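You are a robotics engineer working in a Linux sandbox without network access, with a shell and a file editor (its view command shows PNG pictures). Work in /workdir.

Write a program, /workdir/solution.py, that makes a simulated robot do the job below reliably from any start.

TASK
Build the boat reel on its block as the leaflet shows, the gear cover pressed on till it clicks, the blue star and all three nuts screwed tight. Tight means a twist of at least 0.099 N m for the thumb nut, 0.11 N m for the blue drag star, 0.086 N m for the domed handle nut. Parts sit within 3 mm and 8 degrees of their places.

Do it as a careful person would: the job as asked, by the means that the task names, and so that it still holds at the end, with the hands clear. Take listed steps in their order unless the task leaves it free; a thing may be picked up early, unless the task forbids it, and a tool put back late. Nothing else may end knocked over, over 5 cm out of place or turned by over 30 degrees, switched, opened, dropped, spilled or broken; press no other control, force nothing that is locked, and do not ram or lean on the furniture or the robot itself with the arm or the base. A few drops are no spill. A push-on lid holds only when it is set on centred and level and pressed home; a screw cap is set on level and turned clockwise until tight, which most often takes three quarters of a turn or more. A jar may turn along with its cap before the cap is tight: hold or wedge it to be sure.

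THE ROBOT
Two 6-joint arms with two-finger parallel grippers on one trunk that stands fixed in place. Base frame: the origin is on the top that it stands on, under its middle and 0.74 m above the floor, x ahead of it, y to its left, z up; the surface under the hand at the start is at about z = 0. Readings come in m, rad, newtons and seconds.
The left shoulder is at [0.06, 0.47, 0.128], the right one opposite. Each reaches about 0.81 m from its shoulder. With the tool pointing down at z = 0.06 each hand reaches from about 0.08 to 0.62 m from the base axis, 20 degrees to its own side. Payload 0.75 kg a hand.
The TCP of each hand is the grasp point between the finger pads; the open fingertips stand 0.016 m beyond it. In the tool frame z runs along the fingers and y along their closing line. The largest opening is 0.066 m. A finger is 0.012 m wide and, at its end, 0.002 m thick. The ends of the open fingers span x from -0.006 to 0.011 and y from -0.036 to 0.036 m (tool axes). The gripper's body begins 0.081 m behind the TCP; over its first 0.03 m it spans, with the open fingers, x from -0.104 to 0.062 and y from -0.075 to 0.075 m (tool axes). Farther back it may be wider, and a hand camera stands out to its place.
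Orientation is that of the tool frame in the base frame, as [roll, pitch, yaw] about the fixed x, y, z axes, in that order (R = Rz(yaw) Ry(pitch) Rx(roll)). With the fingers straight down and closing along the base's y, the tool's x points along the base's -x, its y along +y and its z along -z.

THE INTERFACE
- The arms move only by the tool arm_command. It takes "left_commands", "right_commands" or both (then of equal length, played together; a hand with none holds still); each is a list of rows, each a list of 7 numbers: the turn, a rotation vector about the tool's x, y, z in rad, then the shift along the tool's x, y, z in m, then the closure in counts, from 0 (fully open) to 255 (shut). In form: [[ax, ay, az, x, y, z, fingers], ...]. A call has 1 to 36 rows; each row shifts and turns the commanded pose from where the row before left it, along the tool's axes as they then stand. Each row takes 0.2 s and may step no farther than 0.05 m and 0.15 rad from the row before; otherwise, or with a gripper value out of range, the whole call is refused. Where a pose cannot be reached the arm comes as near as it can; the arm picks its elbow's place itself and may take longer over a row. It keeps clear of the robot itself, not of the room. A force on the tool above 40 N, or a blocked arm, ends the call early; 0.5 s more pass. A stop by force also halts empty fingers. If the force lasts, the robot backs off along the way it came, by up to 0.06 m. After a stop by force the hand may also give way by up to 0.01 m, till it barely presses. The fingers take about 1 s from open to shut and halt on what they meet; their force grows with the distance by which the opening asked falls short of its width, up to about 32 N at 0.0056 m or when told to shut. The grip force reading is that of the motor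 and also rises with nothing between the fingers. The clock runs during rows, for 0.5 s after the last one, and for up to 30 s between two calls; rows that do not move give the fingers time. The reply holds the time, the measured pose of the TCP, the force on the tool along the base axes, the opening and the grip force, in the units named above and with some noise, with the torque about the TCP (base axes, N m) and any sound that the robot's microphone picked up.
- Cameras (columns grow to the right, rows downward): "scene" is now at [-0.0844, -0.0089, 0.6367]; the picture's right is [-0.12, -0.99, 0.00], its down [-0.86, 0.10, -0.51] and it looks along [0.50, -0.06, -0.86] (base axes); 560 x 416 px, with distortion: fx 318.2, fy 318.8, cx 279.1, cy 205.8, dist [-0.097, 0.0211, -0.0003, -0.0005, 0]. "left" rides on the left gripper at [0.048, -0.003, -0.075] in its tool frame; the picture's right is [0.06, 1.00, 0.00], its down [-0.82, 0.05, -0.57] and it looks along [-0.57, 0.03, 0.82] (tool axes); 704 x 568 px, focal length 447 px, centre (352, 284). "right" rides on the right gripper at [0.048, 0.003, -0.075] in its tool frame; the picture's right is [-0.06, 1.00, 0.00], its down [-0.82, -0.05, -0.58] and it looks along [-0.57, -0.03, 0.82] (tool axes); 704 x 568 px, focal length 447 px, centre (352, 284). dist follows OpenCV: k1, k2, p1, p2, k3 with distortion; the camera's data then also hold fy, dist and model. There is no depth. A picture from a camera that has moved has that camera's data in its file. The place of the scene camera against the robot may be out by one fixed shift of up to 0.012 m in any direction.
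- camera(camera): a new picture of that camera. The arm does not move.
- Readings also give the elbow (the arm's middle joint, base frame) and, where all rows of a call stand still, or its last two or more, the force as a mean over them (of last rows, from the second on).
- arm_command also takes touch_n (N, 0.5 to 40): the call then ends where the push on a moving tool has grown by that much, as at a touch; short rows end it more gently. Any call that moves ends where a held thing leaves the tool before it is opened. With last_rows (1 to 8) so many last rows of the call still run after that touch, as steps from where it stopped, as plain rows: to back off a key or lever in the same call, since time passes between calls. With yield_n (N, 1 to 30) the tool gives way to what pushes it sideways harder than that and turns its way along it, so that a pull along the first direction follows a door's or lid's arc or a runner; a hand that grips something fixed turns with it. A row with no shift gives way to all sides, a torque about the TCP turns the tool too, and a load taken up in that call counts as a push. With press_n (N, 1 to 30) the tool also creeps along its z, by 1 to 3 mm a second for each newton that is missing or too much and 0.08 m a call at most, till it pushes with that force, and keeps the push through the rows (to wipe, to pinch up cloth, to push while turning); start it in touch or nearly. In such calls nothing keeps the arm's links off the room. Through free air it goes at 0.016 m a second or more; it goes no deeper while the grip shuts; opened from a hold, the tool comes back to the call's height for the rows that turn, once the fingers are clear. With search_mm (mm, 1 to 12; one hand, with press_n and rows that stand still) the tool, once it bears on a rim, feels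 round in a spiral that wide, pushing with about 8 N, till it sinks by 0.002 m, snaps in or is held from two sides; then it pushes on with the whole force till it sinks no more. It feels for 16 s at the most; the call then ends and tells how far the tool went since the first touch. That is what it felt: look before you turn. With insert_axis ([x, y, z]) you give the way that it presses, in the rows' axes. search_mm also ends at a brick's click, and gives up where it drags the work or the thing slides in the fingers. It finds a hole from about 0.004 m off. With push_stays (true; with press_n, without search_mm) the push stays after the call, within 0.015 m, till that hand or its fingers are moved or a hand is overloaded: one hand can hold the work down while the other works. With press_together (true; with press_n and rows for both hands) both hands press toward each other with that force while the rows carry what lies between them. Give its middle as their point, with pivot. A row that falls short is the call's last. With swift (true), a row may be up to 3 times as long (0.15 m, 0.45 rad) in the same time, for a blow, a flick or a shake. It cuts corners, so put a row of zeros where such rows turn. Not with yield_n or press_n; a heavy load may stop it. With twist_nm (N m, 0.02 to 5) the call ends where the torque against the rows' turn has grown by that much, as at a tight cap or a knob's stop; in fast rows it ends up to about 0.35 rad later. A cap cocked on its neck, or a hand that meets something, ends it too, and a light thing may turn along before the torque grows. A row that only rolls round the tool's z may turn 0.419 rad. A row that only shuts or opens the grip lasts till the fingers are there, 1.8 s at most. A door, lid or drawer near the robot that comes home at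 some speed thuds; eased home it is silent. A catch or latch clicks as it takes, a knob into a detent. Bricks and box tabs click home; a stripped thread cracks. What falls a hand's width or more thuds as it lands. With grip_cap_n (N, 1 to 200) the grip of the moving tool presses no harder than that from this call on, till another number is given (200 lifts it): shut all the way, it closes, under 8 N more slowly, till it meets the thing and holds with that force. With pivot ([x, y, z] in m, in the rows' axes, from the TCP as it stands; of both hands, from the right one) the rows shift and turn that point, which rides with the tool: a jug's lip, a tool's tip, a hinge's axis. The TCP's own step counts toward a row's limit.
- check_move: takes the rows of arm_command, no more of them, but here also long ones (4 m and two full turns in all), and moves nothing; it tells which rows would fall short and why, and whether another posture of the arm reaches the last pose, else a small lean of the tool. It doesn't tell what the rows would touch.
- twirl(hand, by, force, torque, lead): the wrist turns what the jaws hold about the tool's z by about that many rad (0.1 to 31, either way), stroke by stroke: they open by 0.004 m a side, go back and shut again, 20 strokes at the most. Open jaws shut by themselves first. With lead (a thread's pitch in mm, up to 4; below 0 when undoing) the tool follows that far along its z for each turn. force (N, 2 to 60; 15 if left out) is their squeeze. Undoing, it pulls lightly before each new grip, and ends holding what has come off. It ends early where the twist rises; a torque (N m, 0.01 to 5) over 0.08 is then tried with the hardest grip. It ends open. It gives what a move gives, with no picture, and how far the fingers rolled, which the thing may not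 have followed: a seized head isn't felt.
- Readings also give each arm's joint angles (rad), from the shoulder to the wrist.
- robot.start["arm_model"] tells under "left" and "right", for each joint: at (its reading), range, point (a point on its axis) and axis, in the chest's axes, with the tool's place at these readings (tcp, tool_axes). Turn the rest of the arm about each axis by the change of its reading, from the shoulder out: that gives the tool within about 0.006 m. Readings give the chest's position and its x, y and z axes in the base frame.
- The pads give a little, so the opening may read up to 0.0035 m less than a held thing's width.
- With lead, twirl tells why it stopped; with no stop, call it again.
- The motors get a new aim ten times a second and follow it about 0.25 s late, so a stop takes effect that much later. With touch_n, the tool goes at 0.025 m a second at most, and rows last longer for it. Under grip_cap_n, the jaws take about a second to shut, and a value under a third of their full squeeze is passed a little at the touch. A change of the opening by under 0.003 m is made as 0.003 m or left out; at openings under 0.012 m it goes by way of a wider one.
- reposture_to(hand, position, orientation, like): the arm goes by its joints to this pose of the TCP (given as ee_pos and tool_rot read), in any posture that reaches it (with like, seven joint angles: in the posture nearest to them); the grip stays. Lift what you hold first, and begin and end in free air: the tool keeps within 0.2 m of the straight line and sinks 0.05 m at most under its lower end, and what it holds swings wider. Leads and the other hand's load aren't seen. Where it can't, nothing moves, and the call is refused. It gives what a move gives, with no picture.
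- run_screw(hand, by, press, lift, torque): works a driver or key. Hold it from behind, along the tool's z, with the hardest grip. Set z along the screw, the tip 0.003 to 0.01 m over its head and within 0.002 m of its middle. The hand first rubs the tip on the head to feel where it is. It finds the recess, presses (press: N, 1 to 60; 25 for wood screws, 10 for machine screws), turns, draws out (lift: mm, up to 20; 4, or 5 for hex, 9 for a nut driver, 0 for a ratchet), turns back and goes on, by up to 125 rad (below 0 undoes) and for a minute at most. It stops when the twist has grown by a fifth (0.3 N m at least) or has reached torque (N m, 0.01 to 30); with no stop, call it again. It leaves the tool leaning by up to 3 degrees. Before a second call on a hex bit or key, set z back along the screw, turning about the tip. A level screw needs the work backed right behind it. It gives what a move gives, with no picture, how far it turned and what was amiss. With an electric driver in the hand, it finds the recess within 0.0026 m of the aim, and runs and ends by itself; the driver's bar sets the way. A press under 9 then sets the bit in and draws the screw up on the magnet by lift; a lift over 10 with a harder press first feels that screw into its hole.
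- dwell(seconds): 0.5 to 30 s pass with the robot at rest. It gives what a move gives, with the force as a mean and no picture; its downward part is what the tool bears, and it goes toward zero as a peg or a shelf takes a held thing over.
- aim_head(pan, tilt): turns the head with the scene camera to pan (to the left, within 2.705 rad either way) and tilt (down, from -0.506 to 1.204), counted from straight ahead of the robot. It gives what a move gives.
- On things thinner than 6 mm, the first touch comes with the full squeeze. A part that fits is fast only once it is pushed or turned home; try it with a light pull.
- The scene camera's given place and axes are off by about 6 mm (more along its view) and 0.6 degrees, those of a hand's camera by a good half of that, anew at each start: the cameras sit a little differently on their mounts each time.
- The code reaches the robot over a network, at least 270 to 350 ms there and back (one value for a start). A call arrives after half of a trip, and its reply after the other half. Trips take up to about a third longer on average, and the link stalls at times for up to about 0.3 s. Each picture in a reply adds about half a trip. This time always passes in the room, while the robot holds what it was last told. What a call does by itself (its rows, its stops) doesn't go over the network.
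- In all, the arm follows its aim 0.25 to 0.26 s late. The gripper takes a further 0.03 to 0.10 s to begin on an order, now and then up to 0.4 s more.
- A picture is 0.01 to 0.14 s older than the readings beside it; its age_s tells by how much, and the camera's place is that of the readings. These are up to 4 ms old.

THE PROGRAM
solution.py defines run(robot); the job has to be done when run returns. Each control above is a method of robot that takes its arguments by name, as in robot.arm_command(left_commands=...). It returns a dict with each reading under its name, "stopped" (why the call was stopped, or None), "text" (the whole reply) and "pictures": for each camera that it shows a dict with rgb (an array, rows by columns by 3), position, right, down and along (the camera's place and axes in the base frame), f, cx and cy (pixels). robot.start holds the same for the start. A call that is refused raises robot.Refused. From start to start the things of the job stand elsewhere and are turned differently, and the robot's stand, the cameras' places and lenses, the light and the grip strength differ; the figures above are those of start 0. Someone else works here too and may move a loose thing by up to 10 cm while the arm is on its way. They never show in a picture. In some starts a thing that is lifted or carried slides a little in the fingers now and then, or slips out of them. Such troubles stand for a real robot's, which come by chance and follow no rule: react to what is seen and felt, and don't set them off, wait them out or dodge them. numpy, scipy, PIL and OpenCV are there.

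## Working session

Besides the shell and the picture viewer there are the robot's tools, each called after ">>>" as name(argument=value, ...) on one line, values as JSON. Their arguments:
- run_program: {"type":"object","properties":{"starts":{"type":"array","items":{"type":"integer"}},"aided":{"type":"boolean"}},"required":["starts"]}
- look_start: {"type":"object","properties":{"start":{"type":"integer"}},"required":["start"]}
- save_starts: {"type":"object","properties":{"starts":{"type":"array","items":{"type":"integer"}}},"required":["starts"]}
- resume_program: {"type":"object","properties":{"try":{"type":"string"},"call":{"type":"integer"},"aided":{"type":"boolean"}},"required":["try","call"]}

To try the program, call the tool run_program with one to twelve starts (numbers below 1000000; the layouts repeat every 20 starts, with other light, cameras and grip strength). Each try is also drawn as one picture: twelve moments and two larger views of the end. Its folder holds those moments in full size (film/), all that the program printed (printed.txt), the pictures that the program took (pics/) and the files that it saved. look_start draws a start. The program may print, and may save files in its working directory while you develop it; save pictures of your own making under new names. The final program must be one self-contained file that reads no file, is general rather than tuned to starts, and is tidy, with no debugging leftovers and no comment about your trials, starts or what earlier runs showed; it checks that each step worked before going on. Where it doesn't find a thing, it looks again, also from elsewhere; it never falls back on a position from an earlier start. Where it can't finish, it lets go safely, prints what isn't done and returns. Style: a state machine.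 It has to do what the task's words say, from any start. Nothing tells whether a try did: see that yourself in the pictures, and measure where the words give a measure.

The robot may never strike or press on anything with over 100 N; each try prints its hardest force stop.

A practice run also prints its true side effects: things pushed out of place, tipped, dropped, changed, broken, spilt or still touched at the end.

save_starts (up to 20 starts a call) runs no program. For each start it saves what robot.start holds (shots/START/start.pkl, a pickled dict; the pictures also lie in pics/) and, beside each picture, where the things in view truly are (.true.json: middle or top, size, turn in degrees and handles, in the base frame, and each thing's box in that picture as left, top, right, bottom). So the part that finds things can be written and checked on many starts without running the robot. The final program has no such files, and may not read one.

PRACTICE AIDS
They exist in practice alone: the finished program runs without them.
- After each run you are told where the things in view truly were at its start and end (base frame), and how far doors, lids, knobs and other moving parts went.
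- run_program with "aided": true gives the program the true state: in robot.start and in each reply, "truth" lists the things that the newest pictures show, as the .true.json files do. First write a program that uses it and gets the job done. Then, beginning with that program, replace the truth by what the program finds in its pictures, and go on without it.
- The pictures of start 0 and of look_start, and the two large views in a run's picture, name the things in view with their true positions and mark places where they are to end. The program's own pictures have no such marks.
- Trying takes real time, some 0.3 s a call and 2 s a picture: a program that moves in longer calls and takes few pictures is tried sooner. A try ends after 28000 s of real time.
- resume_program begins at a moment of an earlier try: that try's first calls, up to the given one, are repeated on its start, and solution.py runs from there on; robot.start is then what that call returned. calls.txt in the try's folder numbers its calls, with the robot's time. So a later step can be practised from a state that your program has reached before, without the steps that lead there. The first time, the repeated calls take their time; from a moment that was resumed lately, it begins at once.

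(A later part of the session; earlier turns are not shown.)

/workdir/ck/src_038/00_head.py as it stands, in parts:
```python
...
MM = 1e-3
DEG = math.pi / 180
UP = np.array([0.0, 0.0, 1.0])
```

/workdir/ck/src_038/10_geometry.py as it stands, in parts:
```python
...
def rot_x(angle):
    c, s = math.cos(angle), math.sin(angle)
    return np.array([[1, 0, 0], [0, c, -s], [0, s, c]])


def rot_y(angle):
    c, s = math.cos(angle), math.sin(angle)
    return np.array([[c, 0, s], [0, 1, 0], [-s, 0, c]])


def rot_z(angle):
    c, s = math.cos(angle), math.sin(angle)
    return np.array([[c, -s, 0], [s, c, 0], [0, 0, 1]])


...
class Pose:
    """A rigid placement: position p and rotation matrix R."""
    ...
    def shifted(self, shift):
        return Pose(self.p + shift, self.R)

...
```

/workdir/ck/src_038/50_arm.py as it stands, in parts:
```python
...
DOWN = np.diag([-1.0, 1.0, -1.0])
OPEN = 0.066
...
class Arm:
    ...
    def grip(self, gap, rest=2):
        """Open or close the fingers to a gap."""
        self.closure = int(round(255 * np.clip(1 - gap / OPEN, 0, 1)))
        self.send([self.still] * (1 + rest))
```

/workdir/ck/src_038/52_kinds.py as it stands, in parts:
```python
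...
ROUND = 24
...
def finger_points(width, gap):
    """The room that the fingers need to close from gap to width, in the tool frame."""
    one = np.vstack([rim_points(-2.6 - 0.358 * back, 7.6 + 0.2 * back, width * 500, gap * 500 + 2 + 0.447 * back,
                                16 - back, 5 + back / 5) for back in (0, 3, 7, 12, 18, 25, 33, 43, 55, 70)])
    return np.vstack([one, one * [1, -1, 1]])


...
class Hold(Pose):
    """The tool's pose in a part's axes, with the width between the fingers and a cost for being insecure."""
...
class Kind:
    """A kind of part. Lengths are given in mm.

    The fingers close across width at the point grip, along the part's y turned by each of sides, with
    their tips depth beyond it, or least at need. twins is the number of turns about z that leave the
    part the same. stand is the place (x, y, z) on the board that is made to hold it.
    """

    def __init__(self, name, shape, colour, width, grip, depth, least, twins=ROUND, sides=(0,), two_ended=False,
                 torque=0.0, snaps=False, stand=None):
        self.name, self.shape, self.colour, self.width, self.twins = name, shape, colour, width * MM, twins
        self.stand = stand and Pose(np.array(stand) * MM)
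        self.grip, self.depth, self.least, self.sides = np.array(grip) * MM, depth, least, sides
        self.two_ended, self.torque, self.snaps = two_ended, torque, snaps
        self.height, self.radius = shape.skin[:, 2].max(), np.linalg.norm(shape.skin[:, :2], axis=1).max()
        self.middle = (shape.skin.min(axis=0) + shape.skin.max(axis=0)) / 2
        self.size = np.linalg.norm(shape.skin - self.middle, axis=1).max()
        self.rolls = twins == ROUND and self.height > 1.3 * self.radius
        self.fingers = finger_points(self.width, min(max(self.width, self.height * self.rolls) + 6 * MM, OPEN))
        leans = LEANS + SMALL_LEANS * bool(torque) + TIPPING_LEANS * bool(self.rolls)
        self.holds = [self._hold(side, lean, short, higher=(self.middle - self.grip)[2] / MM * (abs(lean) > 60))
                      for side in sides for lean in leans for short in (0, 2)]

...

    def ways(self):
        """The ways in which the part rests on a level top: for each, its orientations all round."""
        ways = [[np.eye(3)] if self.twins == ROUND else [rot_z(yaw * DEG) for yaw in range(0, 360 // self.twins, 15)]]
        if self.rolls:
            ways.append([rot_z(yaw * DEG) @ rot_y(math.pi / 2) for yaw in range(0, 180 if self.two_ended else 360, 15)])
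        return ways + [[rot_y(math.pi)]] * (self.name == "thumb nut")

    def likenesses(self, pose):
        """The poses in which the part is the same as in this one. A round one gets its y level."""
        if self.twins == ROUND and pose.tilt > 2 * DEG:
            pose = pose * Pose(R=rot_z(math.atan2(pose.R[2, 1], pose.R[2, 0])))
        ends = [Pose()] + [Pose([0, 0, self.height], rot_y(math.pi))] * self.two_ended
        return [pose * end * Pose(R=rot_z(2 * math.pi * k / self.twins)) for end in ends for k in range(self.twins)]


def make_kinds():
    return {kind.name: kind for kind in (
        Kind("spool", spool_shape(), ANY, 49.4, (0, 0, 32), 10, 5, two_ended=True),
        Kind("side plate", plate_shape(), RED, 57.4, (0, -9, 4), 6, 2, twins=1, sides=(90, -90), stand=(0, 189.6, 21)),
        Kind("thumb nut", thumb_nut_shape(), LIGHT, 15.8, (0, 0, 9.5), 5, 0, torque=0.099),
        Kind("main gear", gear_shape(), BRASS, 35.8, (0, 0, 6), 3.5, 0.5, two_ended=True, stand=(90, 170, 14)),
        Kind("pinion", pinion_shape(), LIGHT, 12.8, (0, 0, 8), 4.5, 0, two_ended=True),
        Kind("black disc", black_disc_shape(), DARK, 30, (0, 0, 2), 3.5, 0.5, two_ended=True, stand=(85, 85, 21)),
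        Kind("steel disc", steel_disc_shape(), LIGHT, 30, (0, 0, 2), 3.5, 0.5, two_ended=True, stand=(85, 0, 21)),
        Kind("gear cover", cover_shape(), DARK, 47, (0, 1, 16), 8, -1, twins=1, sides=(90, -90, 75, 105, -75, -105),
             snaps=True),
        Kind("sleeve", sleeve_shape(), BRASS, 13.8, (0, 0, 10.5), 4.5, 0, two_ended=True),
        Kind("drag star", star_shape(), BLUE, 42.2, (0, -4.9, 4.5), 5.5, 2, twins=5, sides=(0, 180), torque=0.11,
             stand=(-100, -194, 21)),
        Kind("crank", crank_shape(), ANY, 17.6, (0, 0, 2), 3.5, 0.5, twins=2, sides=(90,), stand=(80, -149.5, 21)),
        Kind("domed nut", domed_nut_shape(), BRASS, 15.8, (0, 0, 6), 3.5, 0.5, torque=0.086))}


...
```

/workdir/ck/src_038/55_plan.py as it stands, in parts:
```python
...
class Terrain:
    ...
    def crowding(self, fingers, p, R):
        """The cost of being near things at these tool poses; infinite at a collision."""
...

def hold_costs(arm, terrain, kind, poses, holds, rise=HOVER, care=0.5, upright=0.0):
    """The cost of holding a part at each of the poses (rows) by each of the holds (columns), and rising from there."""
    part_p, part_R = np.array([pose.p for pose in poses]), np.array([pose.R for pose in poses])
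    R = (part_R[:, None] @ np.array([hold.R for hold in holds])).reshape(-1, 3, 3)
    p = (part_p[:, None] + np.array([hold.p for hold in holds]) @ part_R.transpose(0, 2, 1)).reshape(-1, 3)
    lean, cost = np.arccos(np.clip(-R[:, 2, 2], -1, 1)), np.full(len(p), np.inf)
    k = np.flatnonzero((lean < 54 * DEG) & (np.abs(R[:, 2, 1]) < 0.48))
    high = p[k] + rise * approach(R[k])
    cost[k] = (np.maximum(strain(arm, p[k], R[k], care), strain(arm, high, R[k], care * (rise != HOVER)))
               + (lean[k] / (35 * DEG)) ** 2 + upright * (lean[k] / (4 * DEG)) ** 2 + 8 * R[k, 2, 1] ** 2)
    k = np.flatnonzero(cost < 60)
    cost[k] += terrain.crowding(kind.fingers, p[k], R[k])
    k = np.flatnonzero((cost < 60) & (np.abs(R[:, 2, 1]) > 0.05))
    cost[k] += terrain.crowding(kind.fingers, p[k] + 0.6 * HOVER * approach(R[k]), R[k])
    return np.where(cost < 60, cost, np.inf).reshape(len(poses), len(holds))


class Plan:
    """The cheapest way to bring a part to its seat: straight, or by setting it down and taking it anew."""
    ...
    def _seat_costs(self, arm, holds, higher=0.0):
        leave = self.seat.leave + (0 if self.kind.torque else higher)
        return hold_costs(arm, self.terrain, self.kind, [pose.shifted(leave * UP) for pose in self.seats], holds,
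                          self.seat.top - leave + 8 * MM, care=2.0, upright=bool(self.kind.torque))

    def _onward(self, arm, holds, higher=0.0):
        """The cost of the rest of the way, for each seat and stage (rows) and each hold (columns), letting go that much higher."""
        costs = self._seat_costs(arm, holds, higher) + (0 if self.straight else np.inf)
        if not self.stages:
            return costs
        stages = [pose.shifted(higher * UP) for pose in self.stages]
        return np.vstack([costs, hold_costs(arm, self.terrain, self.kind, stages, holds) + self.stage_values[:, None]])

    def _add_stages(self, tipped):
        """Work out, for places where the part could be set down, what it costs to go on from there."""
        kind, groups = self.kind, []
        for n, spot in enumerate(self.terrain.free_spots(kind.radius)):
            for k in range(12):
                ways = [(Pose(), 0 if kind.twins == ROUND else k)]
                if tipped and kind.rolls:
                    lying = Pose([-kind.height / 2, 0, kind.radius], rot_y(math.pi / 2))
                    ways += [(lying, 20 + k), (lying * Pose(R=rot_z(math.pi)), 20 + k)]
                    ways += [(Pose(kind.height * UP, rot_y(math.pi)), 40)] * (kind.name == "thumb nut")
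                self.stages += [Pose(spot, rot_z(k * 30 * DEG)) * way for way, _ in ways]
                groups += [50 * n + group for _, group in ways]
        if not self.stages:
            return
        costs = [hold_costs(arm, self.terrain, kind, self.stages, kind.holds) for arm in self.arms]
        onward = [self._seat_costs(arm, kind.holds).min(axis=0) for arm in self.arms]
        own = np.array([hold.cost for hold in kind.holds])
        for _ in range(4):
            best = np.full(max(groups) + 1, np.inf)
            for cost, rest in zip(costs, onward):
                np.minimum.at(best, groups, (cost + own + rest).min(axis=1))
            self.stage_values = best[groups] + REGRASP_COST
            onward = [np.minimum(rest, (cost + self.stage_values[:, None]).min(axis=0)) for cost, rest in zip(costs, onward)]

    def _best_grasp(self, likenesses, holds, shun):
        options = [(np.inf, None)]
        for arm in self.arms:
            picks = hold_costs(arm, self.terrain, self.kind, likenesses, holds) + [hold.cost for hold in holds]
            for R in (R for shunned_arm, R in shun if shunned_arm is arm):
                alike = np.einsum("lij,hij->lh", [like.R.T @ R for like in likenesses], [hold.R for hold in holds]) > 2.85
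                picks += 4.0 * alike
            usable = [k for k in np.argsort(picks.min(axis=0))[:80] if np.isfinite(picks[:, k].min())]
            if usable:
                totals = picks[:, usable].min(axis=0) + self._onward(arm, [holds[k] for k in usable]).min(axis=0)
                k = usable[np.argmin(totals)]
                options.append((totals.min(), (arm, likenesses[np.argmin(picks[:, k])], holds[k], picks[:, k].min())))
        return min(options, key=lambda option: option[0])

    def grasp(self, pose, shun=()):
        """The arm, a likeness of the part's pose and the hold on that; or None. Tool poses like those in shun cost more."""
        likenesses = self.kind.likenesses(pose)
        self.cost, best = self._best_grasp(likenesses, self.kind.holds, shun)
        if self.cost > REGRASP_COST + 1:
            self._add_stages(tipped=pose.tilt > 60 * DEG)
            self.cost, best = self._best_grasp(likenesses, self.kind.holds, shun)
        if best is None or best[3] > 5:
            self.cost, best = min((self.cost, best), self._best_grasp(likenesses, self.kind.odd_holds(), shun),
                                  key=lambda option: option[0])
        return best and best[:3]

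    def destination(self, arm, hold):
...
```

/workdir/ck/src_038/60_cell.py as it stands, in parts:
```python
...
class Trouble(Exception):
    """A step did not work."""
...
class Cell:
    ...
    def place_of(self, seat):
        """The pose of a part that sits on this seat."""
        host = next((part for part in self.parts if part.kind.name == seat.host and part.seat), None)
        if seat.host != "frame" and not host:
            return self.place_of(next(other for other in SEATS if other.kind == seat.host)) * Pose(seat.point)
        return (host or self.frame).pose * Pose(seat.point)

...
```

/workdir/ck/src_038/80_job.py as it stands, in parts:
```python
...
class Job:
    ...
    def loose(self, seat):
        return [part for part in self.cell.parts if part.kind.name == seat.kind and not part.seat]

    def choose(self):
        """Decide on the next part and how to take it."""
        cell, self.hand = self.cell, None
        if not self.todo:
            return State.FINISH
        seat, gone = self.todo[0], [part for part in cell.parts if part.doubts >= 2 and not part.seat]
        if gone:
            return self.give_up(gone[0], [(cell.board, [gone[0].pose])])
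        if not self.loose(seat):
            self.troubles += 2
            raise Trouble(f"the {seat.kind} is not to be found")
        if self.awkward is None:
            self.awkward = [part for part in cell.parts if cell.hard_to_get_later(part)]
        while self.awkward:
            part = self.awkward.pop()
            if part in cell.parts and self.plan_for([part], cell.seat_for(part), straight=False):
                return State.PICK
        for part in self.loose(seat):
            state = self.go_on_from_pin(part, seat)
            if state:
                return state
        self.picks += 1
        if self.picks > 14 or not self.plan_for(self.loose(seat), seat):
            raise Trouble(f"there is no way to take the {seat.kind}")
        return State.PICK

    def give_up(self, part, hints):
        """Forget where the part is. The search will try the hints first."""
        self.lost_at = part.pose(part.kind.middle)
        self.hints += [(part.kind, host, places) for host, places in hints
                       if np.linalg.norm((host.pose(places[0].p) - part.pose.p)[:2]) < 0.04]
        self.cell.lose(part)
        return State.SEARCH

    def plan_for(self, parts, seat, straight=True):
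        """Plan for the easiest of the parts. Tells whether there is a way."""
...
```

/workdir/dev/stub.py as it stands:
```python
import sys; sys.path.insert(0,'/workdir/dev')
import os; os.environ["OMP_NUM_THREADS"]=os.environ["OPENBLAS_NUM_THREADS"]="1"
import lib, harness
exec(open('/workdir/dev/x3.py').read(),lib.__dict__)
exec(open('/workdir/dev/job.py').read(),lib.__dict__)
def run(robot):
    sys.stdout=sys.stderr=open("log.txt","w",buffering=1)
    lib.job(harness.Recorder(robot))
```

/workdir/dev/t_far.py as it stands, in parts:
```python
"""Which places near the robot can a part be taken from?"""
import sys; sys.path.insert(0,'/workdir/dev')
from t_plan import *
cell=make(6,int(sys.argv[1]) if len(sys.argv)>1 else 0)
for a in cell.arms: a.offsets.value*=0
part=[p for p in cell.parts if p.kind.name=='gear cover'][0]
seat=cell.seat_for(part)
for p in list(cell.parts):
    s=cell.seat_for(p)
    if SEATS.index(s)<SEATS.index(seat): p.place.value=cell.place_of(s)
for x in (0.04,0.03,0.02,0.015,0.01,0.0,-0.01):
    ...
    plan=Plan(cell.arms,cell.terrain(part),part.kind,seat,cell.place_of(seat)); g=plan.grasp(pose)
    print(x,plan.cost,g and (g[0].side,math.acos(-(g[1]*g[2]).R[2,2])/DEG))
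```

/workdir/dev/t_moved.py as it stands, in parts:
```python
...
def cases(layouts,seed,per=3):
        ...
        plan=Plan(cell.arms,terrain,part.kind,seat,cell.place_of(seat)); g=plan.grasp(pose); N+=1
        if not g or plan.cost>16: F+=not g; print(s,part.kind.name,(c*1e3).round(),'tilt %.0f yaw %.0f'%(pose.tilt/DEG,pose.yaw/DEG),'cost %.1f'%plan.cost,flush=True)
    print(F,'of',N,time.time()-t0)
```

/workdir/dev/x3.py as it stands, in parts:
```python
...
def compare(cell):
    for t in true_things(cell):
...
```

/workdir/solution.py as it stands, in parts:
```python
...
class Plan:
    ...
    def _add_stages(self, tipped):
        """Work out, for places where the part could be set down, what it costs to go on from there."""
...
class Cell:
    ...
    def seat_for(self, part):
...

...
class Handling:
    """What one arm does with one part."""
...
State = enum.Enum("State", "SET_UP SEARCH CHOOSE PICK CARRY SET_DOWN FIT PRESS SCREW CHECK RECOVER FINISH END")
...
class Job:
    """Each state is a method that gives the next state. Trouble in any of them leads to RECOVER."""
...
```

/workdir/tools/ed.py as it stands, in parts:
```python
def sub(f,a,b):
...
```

```bash
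cd /workdir && cat > dev/t_why.py <<'E'
import sys; sys.path.insert(0,'/workdir/dev')
from t_moved import *
def rich(kind,n,rng,bank):
    H=[];info=[]
    for k in range(n):
        lean=rng.uniform(-55,65); b=rng.uniform(-bank,bank)
        if kind.rolls and k%2: lean=rng.uniform(-180,180)
        side=rng.choice(kind.sides); spin=rng.uniform(-7.5,7.5)*(kind.twins==ROUND); short=rng.uniform(0,kind.depth-kind.least); aside=rng.uniform(-3,3)
        if kind.name=='gear cover': side=rng.choice([90,-90,0,180]); spin=rng.uniform(-26,26)
        R=rot_z((side+spin)*DEG)@DOWN@rot_x(b*DEG)@rot_y(lean*DEG); grip=kind.grip/MM; w=kind.width
        if kind.name=='gear cover' and side in(0,180): grip=grip+[0,6,0]; w=.0606
        H.append(Hold(grip,R,[2.5+aside,0,16-kind.depth+short],w,0)); info.append((side,spin,lean,b,short,aside))
    return H,np.array(info)
def why(cell,terrain,part,pose):
    kind=part.kind; rng=np.random.default_rng(0); L=kind.likenesses(pose)
    for bank in (0,25):
        H,info=rich(kind,20000 if kind.twins==1 else 2000,rng,bank)
        for arm in cell.arms:
            c=hold_costs(arm,terrain,kind,L,H).min(axis=0); k=np.argsort(c)[:3]
            if np.isfinite(c).any(): print('   bank',bank,arm.side,'%.4f'%np.isfinite(c).mean(),[(c[i].round(1),info[i].round().tolist()) for i in k if np.isfinite(c[i])])
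for s,cell,terrain,part,seat,pose,c in cases([3,4,6,15,18],0):
    plan=Plan(cell.arms,terrain,part.kind,seat,cell.place_of(seat)); g=plan.grasp(pose)
    if not g: print(s,part.kind.name,(c*1e3).round(),'tilt %.0f yaw %.0f'%(pose.tilt/DEG,pose.yaw/DEG)); why(cell,terrain,part,pose)
    if s==6 and part.kind.name=='gear cover':
        for x in (.03,.015):
            R=rot_z(256*DEG); print('106',x); why(cell,terrain,part,Pose(cell.base([x,-0.091,0])-R@[0,.0062,0],R))
E
python dev/t_why.py
```

```text
3 thumb nut [112. -46.  22.] tilt 0 yaw -37
   bank 25 right 0.0045 [(6.5, [0.0, 1.0, 31.0, -21.0, 5.0, -0.0]), (6.9, [0.0, -6.0, -43.0, 24.0, 3.0, 3.0]), (6.9, [0.0, 4.0, 35.0, -24.0, 4.0, -3.0])]
4 domed nut [70. 49.  6.] tilt 0 yaw -55
6 thumb nut [  5. 333.   7.] tilt 90 yaw -88
   bank 25 left 0.0005 [(13.3, [0.0, 6.0, 122.0, 19.0, 5.0, -3.0])]
106 0.03
   bank 0 right 0.0019 [(3.7, [-90.0, -19.0, -39.0, 0.0, 8.0, -3.0]), (3.7, [-90.0, -22.0, -43.0, 0.0, 8.0, -2.0]), (3.8, [-90.0, -24.0, -43.0, 0.0, 9.0, -2.0])]
   bank 25 right 0.0022 [(3.5, [-90.0, 24.0, -34.0, 14.0, 9.0, 3.0]), (3.6, [-90.0, -26.0, -50.0, 3.0, 7.0, 1.0]), (3.6, [-90.0, -24.0, -46.0, 8.0, 8.0, -2.0])]
106 0.015
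   bank 25 right 0.0003 [(4.3, [-90.0, 13.0, -43.0, 20.0, 6.0, 2.0]), (4.4, [-90.0, 8.0, -41.0, 21.0, 7.0, 1.0]), (4.5, [-90.0, 14.0, -43.0, 22.0, 6.0, 1.0])]
106 0.03
   bank 0 right 0.0019 [(3.7, [-90.0, -19.0, -39.0, 0.0, 8.0, -3.0]), (3.7, [-90.0, -22.0, -43.0, 0.0, 8.0, -2.0]), (3.8, [-90.0, -24.0, -43.0, 0.0, 9.0, -2.0])]
   bank 25 right 0.0022 [(3.5, [-90.0, 24.0, -34.0, 14.0, 9.0, 3.0]), (3.6, [-90.0, -26.0, -50.0, 3.0, 7.0, 1.0]), (3.6, [-90.0, -24.0, -46.0, 8.0, 8.0, -2.0])]
106 0.015
   bank 25 right 0.0003 [(4.3, [-90.0, 13.0, -43.0, 20.0, 6.0, 2.0]), (4.4, [-90.0, 8.0, -41.0, 21.0, 7.0, 1.0]), (4.5, [-90.0, 14.0, -43.0, 22.0, 6.0, 1.0])]
106 0.03
   bank 0 right 0.0019 [(3.7, [-90.0, -19.0, -39.0, 0.0, 8.0, -3.0]), (3.7, [-90.0, -22.0, -43.0, 0.0, 8.0, -2.0]), (3.8, [-90.0, -24.0, -43.0, 0.0, 9.0, -2.0])]
   bank 25 right 0.0022 [(3.5, [-90.0, 24.0, -34.0, 14.0, 9.0, 3.0]), (3.6, [-90.0, -26.0, -50.0, 3.0, 7.0, 1.0]), (3.6, [-90.0, -24.0, -46.0, 8.0, 8.0, -2.0])]
106 0.015
   bank 25 right 0.0003 [(4.3, [-90.0, 13.0, -43.0, 20.0, 6.0, 2.0]), (4.4, [-90.0, 8.0, -41.0, 21.0, 7.0, 1.0]), (4.5, [-90.0, 14.0, -43.0, 22.0, 6.0, 1.0])]
15 gear cover [  77. -304.   11.] tilt 0 yaw -133
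   bank 0 right 0.0847 [(0.2, [180.0, -13.0, 17.0, 0.0, 8.0, 2.0]), (0.2, [180.0, -13.0, 17.0, 0.0, 8.0, 2.0]), (0.3, [180.0, -12.0, 18.0, 0.0, 2.0, 2.0])]
   bank 25 right 0.0447 [(0.3, [180.0, -13.0, 15.0, -0.0, 7.0, 2.0]), (0.4, [180.0, -15.0, 17.0, -2.0, 3.0, 3.0]), (0.4, [180.0, -13.0, 20.0, -2.0, 4.0, -1.0])]
18 gear cover [ -23. -126.   11.] tilt 0 yaw 62
   bank 0 right 0.0020 [(2.8, [90.0, 3.0, -53.0, 0.0, 0.0, -0.0]), (3.9, [90.0, 15.0, -50.0, 0.0, 9.0, -2.0]), (3.9, [90.0, 9.0, -52.0, 0.0, 8.0, -1.0])]
   bank 25 right 0.0020 [(3.2, [90.0, -11.0, -48.0, -17.0, 9.0, -0.0]), (3.3, [90.0, -6.0, -51.0, -18.0, 7.0, 2.0]), (3.5, [90.0, -10.0, -47.0, -21.0, 9.0, 2.0])]
18 gear cover [  34. -257.   11.] tilt 0 yaw 43
   bank 0 right 0.0333 [(0.8, [0.0, -25.0, 29.0, 0.0, 8.0, -0.0]), (0.8, [0.0, -25.0, 29.0, 0.0, 6.0, 1.0]), (0.8, [0.0, -26.0, 31.0, 0.0, 4.0, 2.0])]
   bank 25 right 0.0413 [(0.7, [0.0, -26.0, 26.0, -4.0, 1.0, 1.0]), (0.7, [0.0, -20.0, 27.0, -4.0, 8.0, 2.0]), (0.7, [-90.0, 1.0, 20.0, 11.0, 8.0, -0.0])]
```

```bash
cd /workdir && cat tools/ed.py && python - <<'E'
import sys; sys.path.insert(0,'tools')
from ed import sub
K='src/52_kinds.py'; P='src/55_plan.py'; J='src/80_job.py'
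sub(K,'''    part the same. stand is the place (x, y, z) on the board that is made to hold it.
    """''','''    part the same. stand is the place (x, y, z) on the board that is made to hold it. spares are
    further grips, for need: each has a place along y, a width, a side and how far that may be off.
    """''')
sub(K,'''                 torque=0.0, snaps=False, stand=None):''','''                 torque=0.0, snaps=False, stand=None, spares=()):''')
sub(K,'''        self.two_ended, self.torque, self.snaps = two_ended, torque, snaps
''','''        self.two_ended, self.torque, self.snaps, self.spares = two_ended, torque, snaps, spares
''')
sub(K,'''    def ways(self):''','''    def rough_holds(self):
        """Holds that only serve to fetch a part out of a corner: far leaning, askew, or by a spare grip."""
        rng, holds = np.random.default_rng(0), []
        grips = self.spares or [(self.grip[1] / MM, self.width / MM, side, 7.5 * (self.twins == ROUND)) for side in self.sides]
        for k in range(24000 // self.twins):
            y, width, side, leeway = grips[k % len(grips)]
            lean = rng.uniform(-180, 180) if self.rolls and k % 2 else rng.uniform(-54, 54)
            short, aside = rng.uniform(0, self.depth - self.least), rng.uniform(-3, 3)
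            bank = rng.uniform(-1, 1) * min(math.atan2(2 * (self.depth - self.least - short), width), 24 * DEG)
            R = rot_z((side + rng.uniform(-leeway, leeway)) * DEG) @ DOWN @ rot_x(bank) @ rot_y(lean * DEG)
            holds.append(Hold([0, y, self.grip[2] / MM], R, [2.5 + aside, 0, 16 - self.depth + short], width * MM,
                              0.4 * short + 0.15 * aside ** 2 + abs(y) / 10))
        return holds

    def ways(self):''')
sub(K,'''             snaps=True),''','''             snaps=True, spares=[(y, width, side + half, leeway) for half in (0, 180)
                                 for y, width, side, leeway in ((0, 47, 90, 26), (6.8, 60.5, 0, 10), (27, 30, 90, 8))]),''')
sub(P,'''def hold_costs(arm, terrain, kind, poses, holds,''','''def hold_costs(arm, terrain, fingers, poses, holds,''')
sub(P,'''terrain.crowding(kind.fingers, p[k], R[k])''','''terrain.crowding(fingers, p[k], R[k])''')
sub(P,'''terrain.crowding(kind.fingers, p[k] + 0.6''','''terrain.crowding(fingers, p[k] + 0.6''')
sub(P,'''hold_costs(arm, self.terrain, self.kind, [pose.shifted(leave * UP) for pose in self.seats], holds,''','''hold_costs(arm, self.terrain, self.kind.fingers, [pose.shifted(leave * UP) for pose in self.seats], holds,''')
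sub(P,'''hold_costs(arm, self.terrain, self.kind, stages, holds)''','''hold_costs(arm, self.terrain, self.kind.fingers, stages, holds)''')
sub(P,'''hold_costs(arm, self.terrain, kind, self.stages, kind.holds)''','''hold_costs(arm, self.terrain, kind.fingers, self.stages, kind.holds)''')
sub(P,'''    def _best_grasp(self, likenesses, holds, shun):
        options = [(np.inf, None)]
        for arm in self.arms:
            picks = hold_costs(arm, self.terrain, self.kind, likenesses, holds) + [hold.cost for hold in holds]''','''    def _best_grasp(self, likenesses, holds, shun):
        options, widths = [(np.inf, None)], [hold.width for hold in holds]
        fingers = finger_points(min(widths), min(max(widths) + 6 * MM, OPEN))
        for arm in self.arms:
            picks = hold_costs(arm, self.terrain, fingers, likenesses, holds) + [hold.cost for hold in holds]''')
sub(P,'''        return best and best[:3]
''','''        if best is None:
            self.straight = False
            self.cost, best = self._best_grasp(likenesses, self.kind.rough_holds(), shun)
        return best and best[:3]
''')
E
grep -n "fingers = finger_points" src/*.py; python dev/t_far.py
```

```text
def sub(f,a,b):
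    f='/workdir/src/'+f+'.py'*('.' not in f) if not f.startswith(('/','dev')) else f
    s=open(f).read(); assert s.count(a)==1,(f,a,s.count(a)); open(f,'w').write(s.replace(a,b))
src/52_kinds.py:56:        self.fingers = finger_points(self.width, min(max(self.width, self.height * self.rolls) + 6 * MM, OPEN))
0.04 10.453921307015452 ('right', 37.22465197117176)
0.03 inf None
0.02 inf None
0.015 inf None
0.01 inf None
0.0 inf None
-0.01 inf NoneTraceback (most recent call last):
  File "<stdin>", line 4, in <module>
  File "/workdir/tools/ed.py", line 3, in sub
    s=open(f).read(); assert s.count(a)==1,(f,a,s.count(a)); open(f,'w').write(s.replace(a,b))
      ~~~~^^^
FileNotFoundError: [Errno 2] No such file or directory: '/workdir/src/src/52_kinds.py'
```

```bash
cd /workdir && python - <<'E'
import sys; sys.path.insert(0,'tools')
from ed import sub
K='52_kinds.py'; P='55_plan.py'; J='80_job.py'
sub(K,'''    part the same. stand is the place (x, y, z) on the board that is made to hold it.
    """''','''    part the same. stand is the place (x, y, z) on the board that is made to hold it. spares are
    further grips, for need: each has a place along y, a width, a side and how far that may be off.
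    """''')
sub(K,'''                 torque=0.0, snaps=False, stand=None):''','''                 torque=0.0, snaps=False, stand=None, spares=()):''')
sub(K,'''        self.two_ended, self.torque, self.snaps = two_ended, torque, snaps
''','''        self.two_ended, self.torque, self.snaps, self.spares = two_ended, torque, snaps, spares
''')
sub(K,'''    def ways(self):''','''    def rough_holds(self):
        """Holds that only serve to fetch a part out of a corner: far leaning, askew, or by a spare grip."""
        rng, holds = np.random.default_rng(0), []
        grips = self.spares or [(self.grip[1] / MM, self.width / MM, side, 7.5 * (self.twins == ROUND)) for side in self.sides]
        for k in range(24000 // self.twins):
            y, width, side, leeway = grips[k % len(grips)]
            lean = rng.uniform(-180, 180) if self.rolls and k % 2 else rng.uniform(-54, 54)
            short, aside = rng.uniform(0, self.depth - self.least), rng.uniform(-3, 3)
            bank = rng.uniform(-1, 1) * min(math.atan2(2 * (self.depth - self.least - short), width), 24 * DEG)
            R = rot_z((side + rng.uniform(-leeway, leeway)) * DEG) @ DOWN @ rot_x(bank) @ rot_y(lean * DEG)
            holds.append(Hold([0, y, self.grip[2] / MM], R, [2.5 + aside, 0, 16 - self.depth + short], width * MM,
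                              0.4 * short + 0.15 * aside ** 2 + abs(y) / 10))
        return holds

    def ways(self):''')
sub(K,'''             snaps=True),''','''             snaps=True, spares=[(y, width, side + half, leeway) for half in (0, 180)
                                 for y, width, side, leeway in ((0, 47, 90, 26), (6.8, 60.5, 0, 10), (27, 30, 90, 8))]),''')
sub(P,'''def hold_costs(arm, terrain, kind, poses, holds,''','''def hold_costs(arm, terrain, fingers, poses, holds,''')
sub(P,'''terrain.crowding(kind.fingers, p[k], R[k])''','''terrain.crowding(fingers, p[k], R[k])''')
sub(P,'''terrain.crowding(kind.fingers, p[k] + 0.6''','''terrain.crowding(fingers, p[k] + 0.6''')
sub(P,'''hold_costs(arm, self.terrain, self.kind, [pose.shifted(leave * UP) for pose in self.seats], holds,''','''hold_costs(arm, self.terrain, self.kind.fingers, [pose.shifted(leave * UP) for pose in self.seats], holds,''')
sub(P,'''hold_costs(arm, self.terrain, self.kind, stages, holds)''','''hold_costs(arm, self.terrain, self.kind.fingers, stages, holds)''')
sub(P,'''hold_costs(arm, self.terrain, kind, self.stages, kind.holds)''','''hold_costs(arm, self.terrain, kind.fingers, self.stages, kind.holds)''')
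sub(P,'''        options = [(np.inf, None)]
        for arm in self.arms:
            picks = hold_costs(arm, self.terrain, self.kind, likenesses, holds) + [hold.cost for hold in holds]''','''        options, widths = [(np.inf, None)], [hold.width for hold in holds] + [self.kind.height] * bool(self.kind.rolls)
        fingers = finger_points(min(hold.width for hold in holds), min(max(widths) + 6 * MM, OPEN))
        for arm in self.arms:
            picks = hold_costs(arm, self.terrain, fingers, likenesses, holds) + [hold.cost for hold in holds]''')
sub(P,'''        return best and best[:3]
''','''        if best is None:
            self.straight = False
            self.cost, best = self._best_grasp(likenesses, self.kind.rough_holds(), shun)
        return best and best[:3]
''')
E
sed -i 's/print(x,plan.cost,g and (g\[0\].side,/print(x,plan.cost,g and (g[0].side,g[2].width,g[2].R[2,1],(g[1]*g[2])([[7.5e-3,0,.016],[-2.5e-3,0,.016]])*1e3,/' dev/t_far.py; time python dev/t_far.py
```

```text
0.04 10.453921307015452 ('right', 0.047, 0.0, array([[-202.66, -141.06,   10.27],
       [-209.62, -137.2 ,   16.32]]), 37.22465197117176)
0.03 9.1436224927989 ('right', 0.03, 0.020132080552917934, array([[-197.49, -143.62,   12.32],
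       [-189.25, -146.02,    7.18]]), 30.92417736377876)
0.02 10.740482558882718 ('right', 0.03, -0.06687770860602699, array([[-198.3 , -145.84,    5.5 ],
       [-206.23, -143.34,   11.05]]), 33.93715422473381)
0.015 12.419260000544359 ('right', 0.03, -0.05742153091337614, array([[-201.62, -146.92,   10.02],
       [-209.39, -144.21,   15.71]]), 34.86977046845541)
0.01 14.956060889744624 ('right', 0.03, -0.13819079797879313, array([[-206.93, -146.45,   11.52],
       [-214.37, -144.6 ,   17.93]]), 40.99836945813813)
0.0 inf None
-0.01 inf None
real	0m7.006s
user	0m7.047s
sys	0m0.128s
```

```bash
cd /workdir && python - <<'E'
import sys; sys.path.insert(0,'tools')
from ed import sub
K='52_kinds.py'; P='55_plan.py'; J='80_job.py'
sub(K,'''0.4 * short + 0.15 * aside ** 2 + abs(y) / 10))''','''6 + 0.4 * short + 0.15 * aside ** 2 + abs(y) / 10))''')
sub(J,'''        if self.picks > 14 or not self.plan_for(self.loose(seat), seat):
            raise Trouble(f"there is no way to take the {seat.kind}")''','''        if self.picks > 14 or not self.plan_for(self.loose(seat), seat):
            part, self.troubles = self.loose(seat)[0], self.troubles + 2
            self.give_up(part, [(cell.board, [part.pose])])
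            raise Trouble(f"there is no way to take the {seat.kind}")''')
E
export OMP_NUM_THREADS=1 OPENBLAS_NUM_THREADS=1
sed -i 's/if not g or plan.cost>16:/if not g or not plan.straight:/; s/,flush=True)$/,g and "w %.0f bank %.0f lean %.0f"%(g[2].width*1e3,math.asin((g[1]*g[2]).R[2,1])\/DEG,math.acos(-(g[1]*g[2]).R[2,2])\/DEG),flush=True)/' dev/t_moved.py
(for s in 0 1 2 3 4 5; do python dev/t_moved.py "range(0,10)" $s; done > ck/m1.txt 2>&1 & for s in 0 1 2 3 4 5; do python dev/t_moved.py "range(10,20)" $s; done > ck/m2.txt 2>&1; wait); cat ck/m1.txt ck/m2.txt; cat dev/job_full.py dev/harness.py
```

```text
3 thumb nut [112. -46.  22.] tilt 0 yaw -37 cost inf None
4 domed nut [70. 49.  6.] tilt 0 yaw -55 cost inf None
6 thumb nut [  5. 333.   7.] tilt 90 yaw -88 cost inf None
3 of 210 15.244900941848755
0 of 210 14.405005931854248
3 sleeve [103.  10.  22.] tilt 0 yaw -146 cost inf None
4 domed nut [ 69. -83.   6.] tilt 0 yaw -54 cost 17.1 w 16 bank -7 lean 28
6 gear cover [  -2. -123.   11.] tilt 0 yaw -97 cost 19.3 w 30 bank -0 lean 41
7 sleeve [  23. -288.    6.] tilt 90 yaw -27 cost inf None
8 spool [ -43. -135.   20.] tilt 0 yaw 167 cost inf None
3 of 210 15.045107364654541
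4 domed nut [109.  27.  20.] tilt 0 yaw -58 cost inf None
4 domed nut [111.  41.  20.] tilt 0 yaw -60 cost inf None
8 spool [ -38. -163.   20.] tilt 0 yaw -177 cost inf None
3 of 210 14.991472244262695
3 sleeve [112.   5.  22.] tilt 0 yaw -136 cost inf None
3 domed nut [97. 19. 20.] tilt 0 yaw -91 cost inf None
4 domed nut [113. -80.  20.] tilt 0 yaw -55 cost inf None
5 gear cover [  62. -303.   11.] tilt 0 yaw 53 cost 12.2 w 60 bank 6 lean 23
7 sleeve [  32. -326.    6.] tilt 90 yaw -36 cost 24.2 w 14 bank 0 lean 33
8 thumb nut [-19. 334.   8.] tilt 180 yaw 0 cost 38.8 w 16 bank -0 lean 54
3 of 210 22.7217538356781
3 domed nut [ 97. -15.  20.] tilt 0 yaw -96 cost inf None
5 gear cover [  50. -297.   11.] tilt 0 yaw 47 cost 12.1 w 60 bank 6 lean 23
7 sleeve [   6. -293.    6.] tilt 90 yaw -44 cost inf None
8 spool [ -40. -149.   20.] tilt 0 yaw -166 cost 16.7 w 49 bank -1 lean 53
9 gear cover [  44. -296.   11.] tilt 0 yaw 158 cost 11.9 w 47 bank 5 lean 26
2 of 210 26.705990076065063
15 gear cover [  77. -304.   11.] tilt 0 yaw -133 cost 12.4 w 60 bank 3 lean 20
18 gear cover [ -23. -126.   11.] tilt 0 yaw 62 cost 17.2 w 47 bank 3 lean 53
18 gear cover [  34. -257.   11.] tilt 0 yaw 43 cost 12.1 w 47 bank -8 lean 24
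0 of 210 16.005883932113647
10 sleeve [107.  32.  22.] tilt 0 yaw -1 cost inf None
14 thumb nut [-20. 349.   8.] tilt 0 yaw 75 cost inf None
14 sleeve [101.  62.  22.] tilt 0 yaw -11 cost 22.3 w 14 bank 8 lean 45
15 gear cover [  84. -324.   11.] tilt 0 yaw -139 cost 12.3 w 60 bank -7 lean 19
18 gear cover [ -38. -140.   11.] tilt 0 yaw 51 cost 17.7 w 47 bank -1 lean 54
18 gear cover [ -31. -118.   11.] tilt 0 yaw 72 cost 17.4 w 47 bank 10 lean 53
2 of 210 18.472629070281982
0 of 210 10.873003721237183
18 thumb nut [100. -21.  22.] tilt 0 yaw -134 cost inf None
18 gear cover [  35. -271.   11.] tilt 0 yaw 40 cost 13.5 w 60 bank -5 lean 29
1 of 210 12.61848258972168
15 gear cover [  75. -318.   11.] tilt 0 yaw -144 cost 12.2 w 60 bank -2 lean 21
18 gear cover [ -42. -143.   11.] tilt 0 yaw 43 cost inf None
1 of 210 18.04141855239868
10 gear cover [  35. -228.   11.] tilt 0 yaw 145 cost 14.5 w 60 bank -2 lean 29
10 sleeve [111.   1.  22.] tilt 0 yaw -10 cost inf None
10 sleeve [113.  -3.  22.] tilt 0 yaw -1 cost inf None
15 gear cover [ 110. -338.   11.] tilt 0 yaw -143 cost 13.5 w 60 bank -8 lean 30
18 gear cover [  36. -259.   11.] tilt 0 yaw 39 cost 12.0 w 47 bank -8 lean 19
2 of 210 23.467844009399414
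def job(robot):
    try: run(robot)
    except Exception:
        import traceback; traceback.print_exc()
"""Development only: records all calls, replays them offline."""
import pickle, copy, numpy as np, cv2, os
def pack(r):
    r=dict(r)
    if r.get('pictures'): r['pictures']={k:dict(v,rgb=cv2.imencode('.png',np.ascontiguousarray(v['rgb']),[cv2.IMWRITE_PNG_COMPRESSION,1])[1]) for k,v in r['pictures'].items()}
    return r
def unpack(r):
    r=dict(r)
    if r.get('pictures'): r['pictures']={k:dict(v,rgb=cv2.imdecode(v['rgb'],1)) for k,v in r['pictures'].items()}
    return r
class Recorder:
    def __init__(s,robot,name='rec.pkl'):
        s._r=robot; s.start=robot.start; s.Refused=robot.Refused; s._f=open(name,'wb'); s.n=0; s.note('start',{},pack(robot.start))
    def note(s,name,kw,r): pickle.dump((name,kw,r),s._f); s._f.flush()
    def __getattr__(s,name):
        if name.startswith('_'): raise AttributeError(name)
        def f(**kw):
            r=getattr(s._r,name)(**kw); s.n+=1; s.note(name,kw,pack(r)); return r
        return f
    def __reduce__(s): return (str,('robot',))
def records(path):
    f=open(path,'rb')
    while True:
        try: yield pickle.load(f)
        except EOFError: return
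class End(Exception): pass
class Replay:
    """Gives back the recorded replies; calls are matched by name in order."""
    class Refused(Exception): pass
        s.L=[l for l in records(path) if l[0]!='note']; s.start=unpack(s.L[0][2]); s.n=0
    def note(s,*a): pass
    def __getattr__(s,name):
        if name.startswith('_'): raise AttributeError(name)
        def f(**kw):
            if s.n+1>=len(s.L): raise End()
            if name=='camera':
                while s.L[s.n+1][0]!='camera':
                    s.n+=1
                    if s.n+1>=len(s.L): raise End()
            elif s.L[s.n+1][0]=='camera':
                return next(l[2] for l in s.L[s.n::-1] if l[0]!='camera')
            s.n+=1; return unpack(s.L[s.n][2])
        return f
    def __reduce__(s): return (str,('robot',))
```

```bash
cd /workdir && cat > dev/job.py <<'E'
def job(robot):
    tests=[('gear cover',lambda h:h.width<.04,25),('gear cover',lambda h:h.width>.055,15),('gear cover',lambda h:h.width<.04,40),
           ('gear cover',lambda h:.04<h.width<.055 and abs(h.R[2,1])>.13 and abs(h.R[1,1])>.3,40),
           ('sleeve',lambda h:abs(h.R[2,1])>.2,25),('domed nut',lambda h:abs(h.R[2,1])>.15,25),('pinion',lambda h:abs(h.R[2,1])>.25,25),('gear cover',lambda h:h.width>.055 and abs(h.R[2,1])>.1,25)]
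    def choose(j):
        JOB[0]=j; cell=j.cell; j.hand=None; j.troubles=0; compare(cell)
        while tests:
            name,ok,lean=tests.pop(0); part=([p for p in cell.parts if p.kind.name==name]+[None])[0]
            if not part: continue
            seat=cell.seat_for(part); plan=Plan(cell.arms,cell.terrain(part),part.kind,seat,cell.place_of(seat),False); plan._add_stages(part.pose.tilt>1)
            H=[h for h in part.kind.rough_holds() if ok(h) and abs(h.R[2,2])<math.cos(lean*DEG)]
            plan.cost,best=plan._best_grasp(part.kind.likenesses(part.pose),H,())
            print('TEST',name,best and 'w %.0f bank %.0f lean %.0f'%(best[2].width*1e3,math.asin((best[1]*best[2]).R[2,1])/DEG,math.acos(-(best[1]*best[2]).R[2,2])/DEG))
            if best: j.plan,j.grasp,j.hand=plan,best[:3],Handling(cell,best[0],part); return State.PICK
        return State.FINISH
    Job.choose=choose
    try: run(robot)
    except Exception:
        import traceback; traceback.print_exc()
E
cp solution.py ck/solution_038.py; cp dev/stub.py solution.py
```

```text
(no output)
```

>>> run_program(starts=[2,15,18,13], aided=true)

```text
start 2: the program ran to its end; ended at 517 s after 220 calls; force stops 0; side effects: none; picture: runs/040_start2/film.png
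truly, at the start (base frame, m): spool with yellow line middle [0.113, 0.278, 0.026], turned -108.0 degrees; side plate middle [0.29, 0.178, 0.053], turned -90.0 degrees; steel pinion middle [0.356, -0.069, 0.021], turned -148.0 degrees; brass main gear middle [0.38, 0.17, 0.019], turned -90.0 degrees; black drag disc middle [0.375, 0.085, 0.023], turned -90.0 degrees; steel drag disc middle [0.375, 0.0, 0.023], turned -90.0 degrees; brass spacer sleeve middle [0.303, -0.262, 0.022], turned -141.0 degrees; crank handle middle [0.37, -0.15, 0.034], turned -90.0 degrees; thumb nut middle [0.234, 0.274, 0.022], turned -179.0 degrees; thumb nut middle [0.423, 0.152, 0.022], turned -40.0 degrees; black gear cover middle [0.213, -0.305, 0.011], turned 161.0 degrees; blue drag star middle [0.19, -0.196, 0.026], turned -90.0 degrees; domed handle nut middle [0.122, -0.196, 0.007], turned 45.0 degrees; boat reel frame middle [0.23, -0.008, 0.061], turned -90.0 degrees; boat reel board middle [0.29, 0.0, 0.013], turned -90.0 degrees; boat reel leaflet middle [0.572, 0.016, 0.133], turned -89.0 degrees
truly, at the end (base frame, m): spool with yellow line middle [0.113, 0.278, 0.026], turned -108.0 degrees; side plate middle [0.29, 0.178, 0.053], turned -90.0 degrees; steel pinion middle [0.369, -0.053, 0.021], turned -157.0 degrees; brass main gear middle [0.38, 0.17, 0.019], turned -90.0 degrees; black drag disc middle [0.375, 0.085, 0.023], turned -90.0 degrees; steel drag disc middle [0.375, 0.0, 0.023], turned -90.0 degrees; brass spacer sleeve middle [0.326, -0.032, 0.022], turned -52.0 degrees; crank handle middle [0.37, -0.15, 0.034], turned -90.0 degrees; thumb nut middle [0.234, 0.274, 0.022], turned -179.0 degrees; thumb nut middle [0.423, 0.152, 0.022], turned -40.0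 degrees; black gear cover middle [0.281, -0.146, 0.025], turned -90.0 degrees; blue drag star middle [0.19, -0.196, 0.026], turned -90.0 degrees; domed handle nut middle [0.122, -0.196, 0.007], turned 45.0 degrees

start 15: the program ran to its end; ended at 525 s after 220 calls; force stops 0; side effects: none; picture: runs/040_start15/film.png
truly, at the start (base frame, m): spool with yellow line middle [0.162, 0.246, 0.034], turned 59.0 degrees; side plate middle [0.24, 0.178, 0.053], turned -90.0 degrees; steel pinion middle [0.329, -0.075, 0.021], turned -158.0 degrees; brass main gear middle [0.33, 0.17, 0.019], turned -90.0 degrees; black drag disc middle [0.325, 0.085, 0.023], turned -90.0 degrees; steel drag disc middle [0.325, 0.0, 0.023], turned -90.0 degrees; brass spacer sleeve middle [0.253, -0.227, 0.022], turned 160.0 degrees; crank handle middle [0.32, -0.15, 0.034], turned -90.0 degrees; thumb nut middle [0.075, 0.198, 0.008], turned 16.0 degrees; thumb nut middle [0.098, 0.29, 0.008], turned 88.0 degrees; black gear cover middle [0.158, -0.319, 0.011], turned 133.0 degrees; blue drag star middle [0.14, -0.196, 0.026], turned -90.0 degrees; domed handle nut middle [0.362, -0.162, 0.021], turned -11.0 degrees; boat reel leaflet middle [0.523, -0.067, 0.133], turned -88.0 degrees; boat reel board middle [0.24, 0.0, 0.013], turned -90.0 degrees; boat reel frame middle [0.18, -0.008, 0.061], turned -90.0 degrees
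truly, at the end (base frame, m): spool with yellow line middle [0.162, 0.246, 0.034], turned 59.0 degrees; side plate middle [0.24, 0.178, 0.053], turned -90.0 degrees; steel pinion middle [0.328, -0.06, 0.021], turned 126.0 degrees; brass main gear middle [0.33, 0.17, 0.019], turned -90.0 degrees; black drag disc middle [0.325, 0.085, 0.023], turned -90.0 degrees; steel drag disc middle [0.325, 0.0, 0.023], turned -90.0 degrees; brass spacer sleeve middle [0.276, -0.032, 0.022], turned 115.0 degrees; crank handle middle [0.32, -0.15, 0.034], turned -90.0 degrees; thumb nut middle [0.075, 0.198, 0.008], turned 16.0 degrees; thumb nut middle [0.098, 0.29, 0.008], turned 88.0 degrees; black gear cover middle [0.23, -0.145, 0.025], turned -90.0 degrees; blue drag star middle [0.14, -0.196, 0.026], turned -90.0 degrees; domed handle nut middle [0.362, -0.162, 0.021], turned -11.0 degrees

start 18: the program ran to its end; ended at 563 s after 212 calls; force stops 0; side effects: none; picture: runs/040_start18/film.png
truly, at the start (base frame, m): spool with yellow line middle [0.162, 0.272, 0.034], turned -154.0 degrees; side plate middle [0.24, 0.178, 0.053], turned -90.0 degrees; steel pinion middle [0.343, -0.069, 0.021], turned -68.0 degrees; brass main gear middle [0.33, 0.17, 0.019], turned -90.0 degrees; black drag disc middle [0.325, 0.085, 0.023], turned -90.0 degrees; steel drag disc middle [0.325, 0.0, 0.023], turned -90.0 degrees; brass spacer sleeve middle [0.321, -0.222, 0.022], turned -114.0 degrees; crank handle middle [0.32, -0.15, 0.034], turned -90.0 degrees; thumb nut middle [0.103, 0.077, 0.022], turned 121.0 degrees; thumb nut middle [0.138, 0.214, 0.022], turned 91.0 degrees; black gear cover middle [0.051, -0.175, 0.011], turned -35.0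 degrees; blue drag star middle [0.14, -0.196, 0.026], turned -90.0 degrees; domed handle nut middle [0.4, -0.033, 0.007], turned -156.0 degrees; boat reel leaflet middle [0.52, 0.0, 0.133], turned -90.0 degrees; boat reel board middle [0.24, 0.0, 0.013], turned -90.0 degrees; boat reel frame middle [0.18, -0.008, 0.061], turned -90.0 degrees
truly, at the end (base frame, m): spool with yellow line middle [0.162, 0.272, 0.034], turned -154.0 degrees; side plate middle [0.24, 0.178, 0.053], turned -90.0 degrees; steel pinion middle [0.345, -0.069, 0.021], turned -78.0 degrees; brass main gear middle [0.33, 0.17, 0.019], turned -90.0 degrees; black drag disc middle [0.325, 0.085, 0.023], turned -90.0 degrees; steel drag disc middle [0.325, 0.0, 0.023], turned -90.0 degrees; brass spacer sleeve middle [0.277, -0.03, 0.022], turned 175.0 degrees; crank handle middle [0.32, -0.15, 0.034], turned -90.0 degrees; thumb nut middle [0.103, 0.077, 0.022], turned 121.0 degrees; thumb nut middle [0.138, 0.214, 0.022], turned 91.0 degrees; black gear cover middle [0.231, -0.145, 0.025], turned -90.0 degrees; blue drag star middle [0.14, -0.196, 0.026], turned -90.0 degrees; domed handle nut middle [0.4, -0.033, 0.007], turned -156.0 degrees

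start 13: the program ran to its end; ended at 471 s after 204 calls; force stops 0; side effects: none; picture: runs/040_start13/film.png
truly, at the start (base frame, m): spool with yellow line middle [0.119, 0.318, 0.02], turned -23.0 degrees; side plate middle [0.24, 0.178, 0.053], turned -90.0 degrees; steel pinion middle [0.279, 0.072, 0.021], turned 127.0 degrees; brass main gear middle [0.33, 0.17, 0.019], turned -90.0 degrees; black drag disc middle [0.325, 0.085, 0.023], turned -90.0 degrees; steel drag disc middle [0.325, 0.0, 0.023], turned -90.0 degrees; brass spacer sleeve middle [0.397, -0.097, 0.008], turned 11.0 degrees; crank handle middle [0.32, -0.15, 0.034], turned -90.0 degrees; thumb nut middle [0.137, 0.157, 0.022], turned 97.0 degrees; thumb nut middle [0.377, 0.12, 0.022], turned -165.0 degrees; black gear cover middle [0.217, -0.332, 0.011], turned 64.0 degrees; blue drag star middle [0.14, -0.196, 0.026], turned -90.0 degrees; domed handle nut middle [0.153, -0.342, 0.007], turned 0.0 degrees; boat reel frame middle [0.18, -0.008, 0.061], turned -90.0 degrees; boat reel board middle [0.24, 0.0, 0.013], turned -90.0 degrees; boat reel leaflet middle [0.529, -0.017, 0.133], turned -91.0 degrees
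truly, at the end (base frame, m): spool with yellow line middle [0.119, 0.318, 0.02], turned -23.0 degrees; side plate middle [0.24, 0.178, 0.053], turned -90.0 degrees; steel pinion middle [0.277, 0.031, 0.021], turned 160.0 degrees; brass main gear middle [0.33, 0.17, 0.019], turned -90.0 degrees; black drag disc middle [0.325, 0.085, 0.023], turned -90.0 degrees; steel drag disc middle [0.325, 0.0, 0.023], turned -90.0 degrees; crank handle middle [0.32, -0.15, 0.034], turned -90.0 degrees; thumb nut middle [0.137, 0.157, 0.022], turned 97.0 degrees; thumb nut middle [0.363, 0.023, 0.022], turned -159.0 degrees; black gear cover middle [0.229, -0.145, 0.025], turned -90.0 degrees; blue drag star middle [0.14, -0.196, 0.026], turned -90.0 degrees; domed handle nut middle [0.153, -0.342, 0.007], turned 0.0 degrees
```

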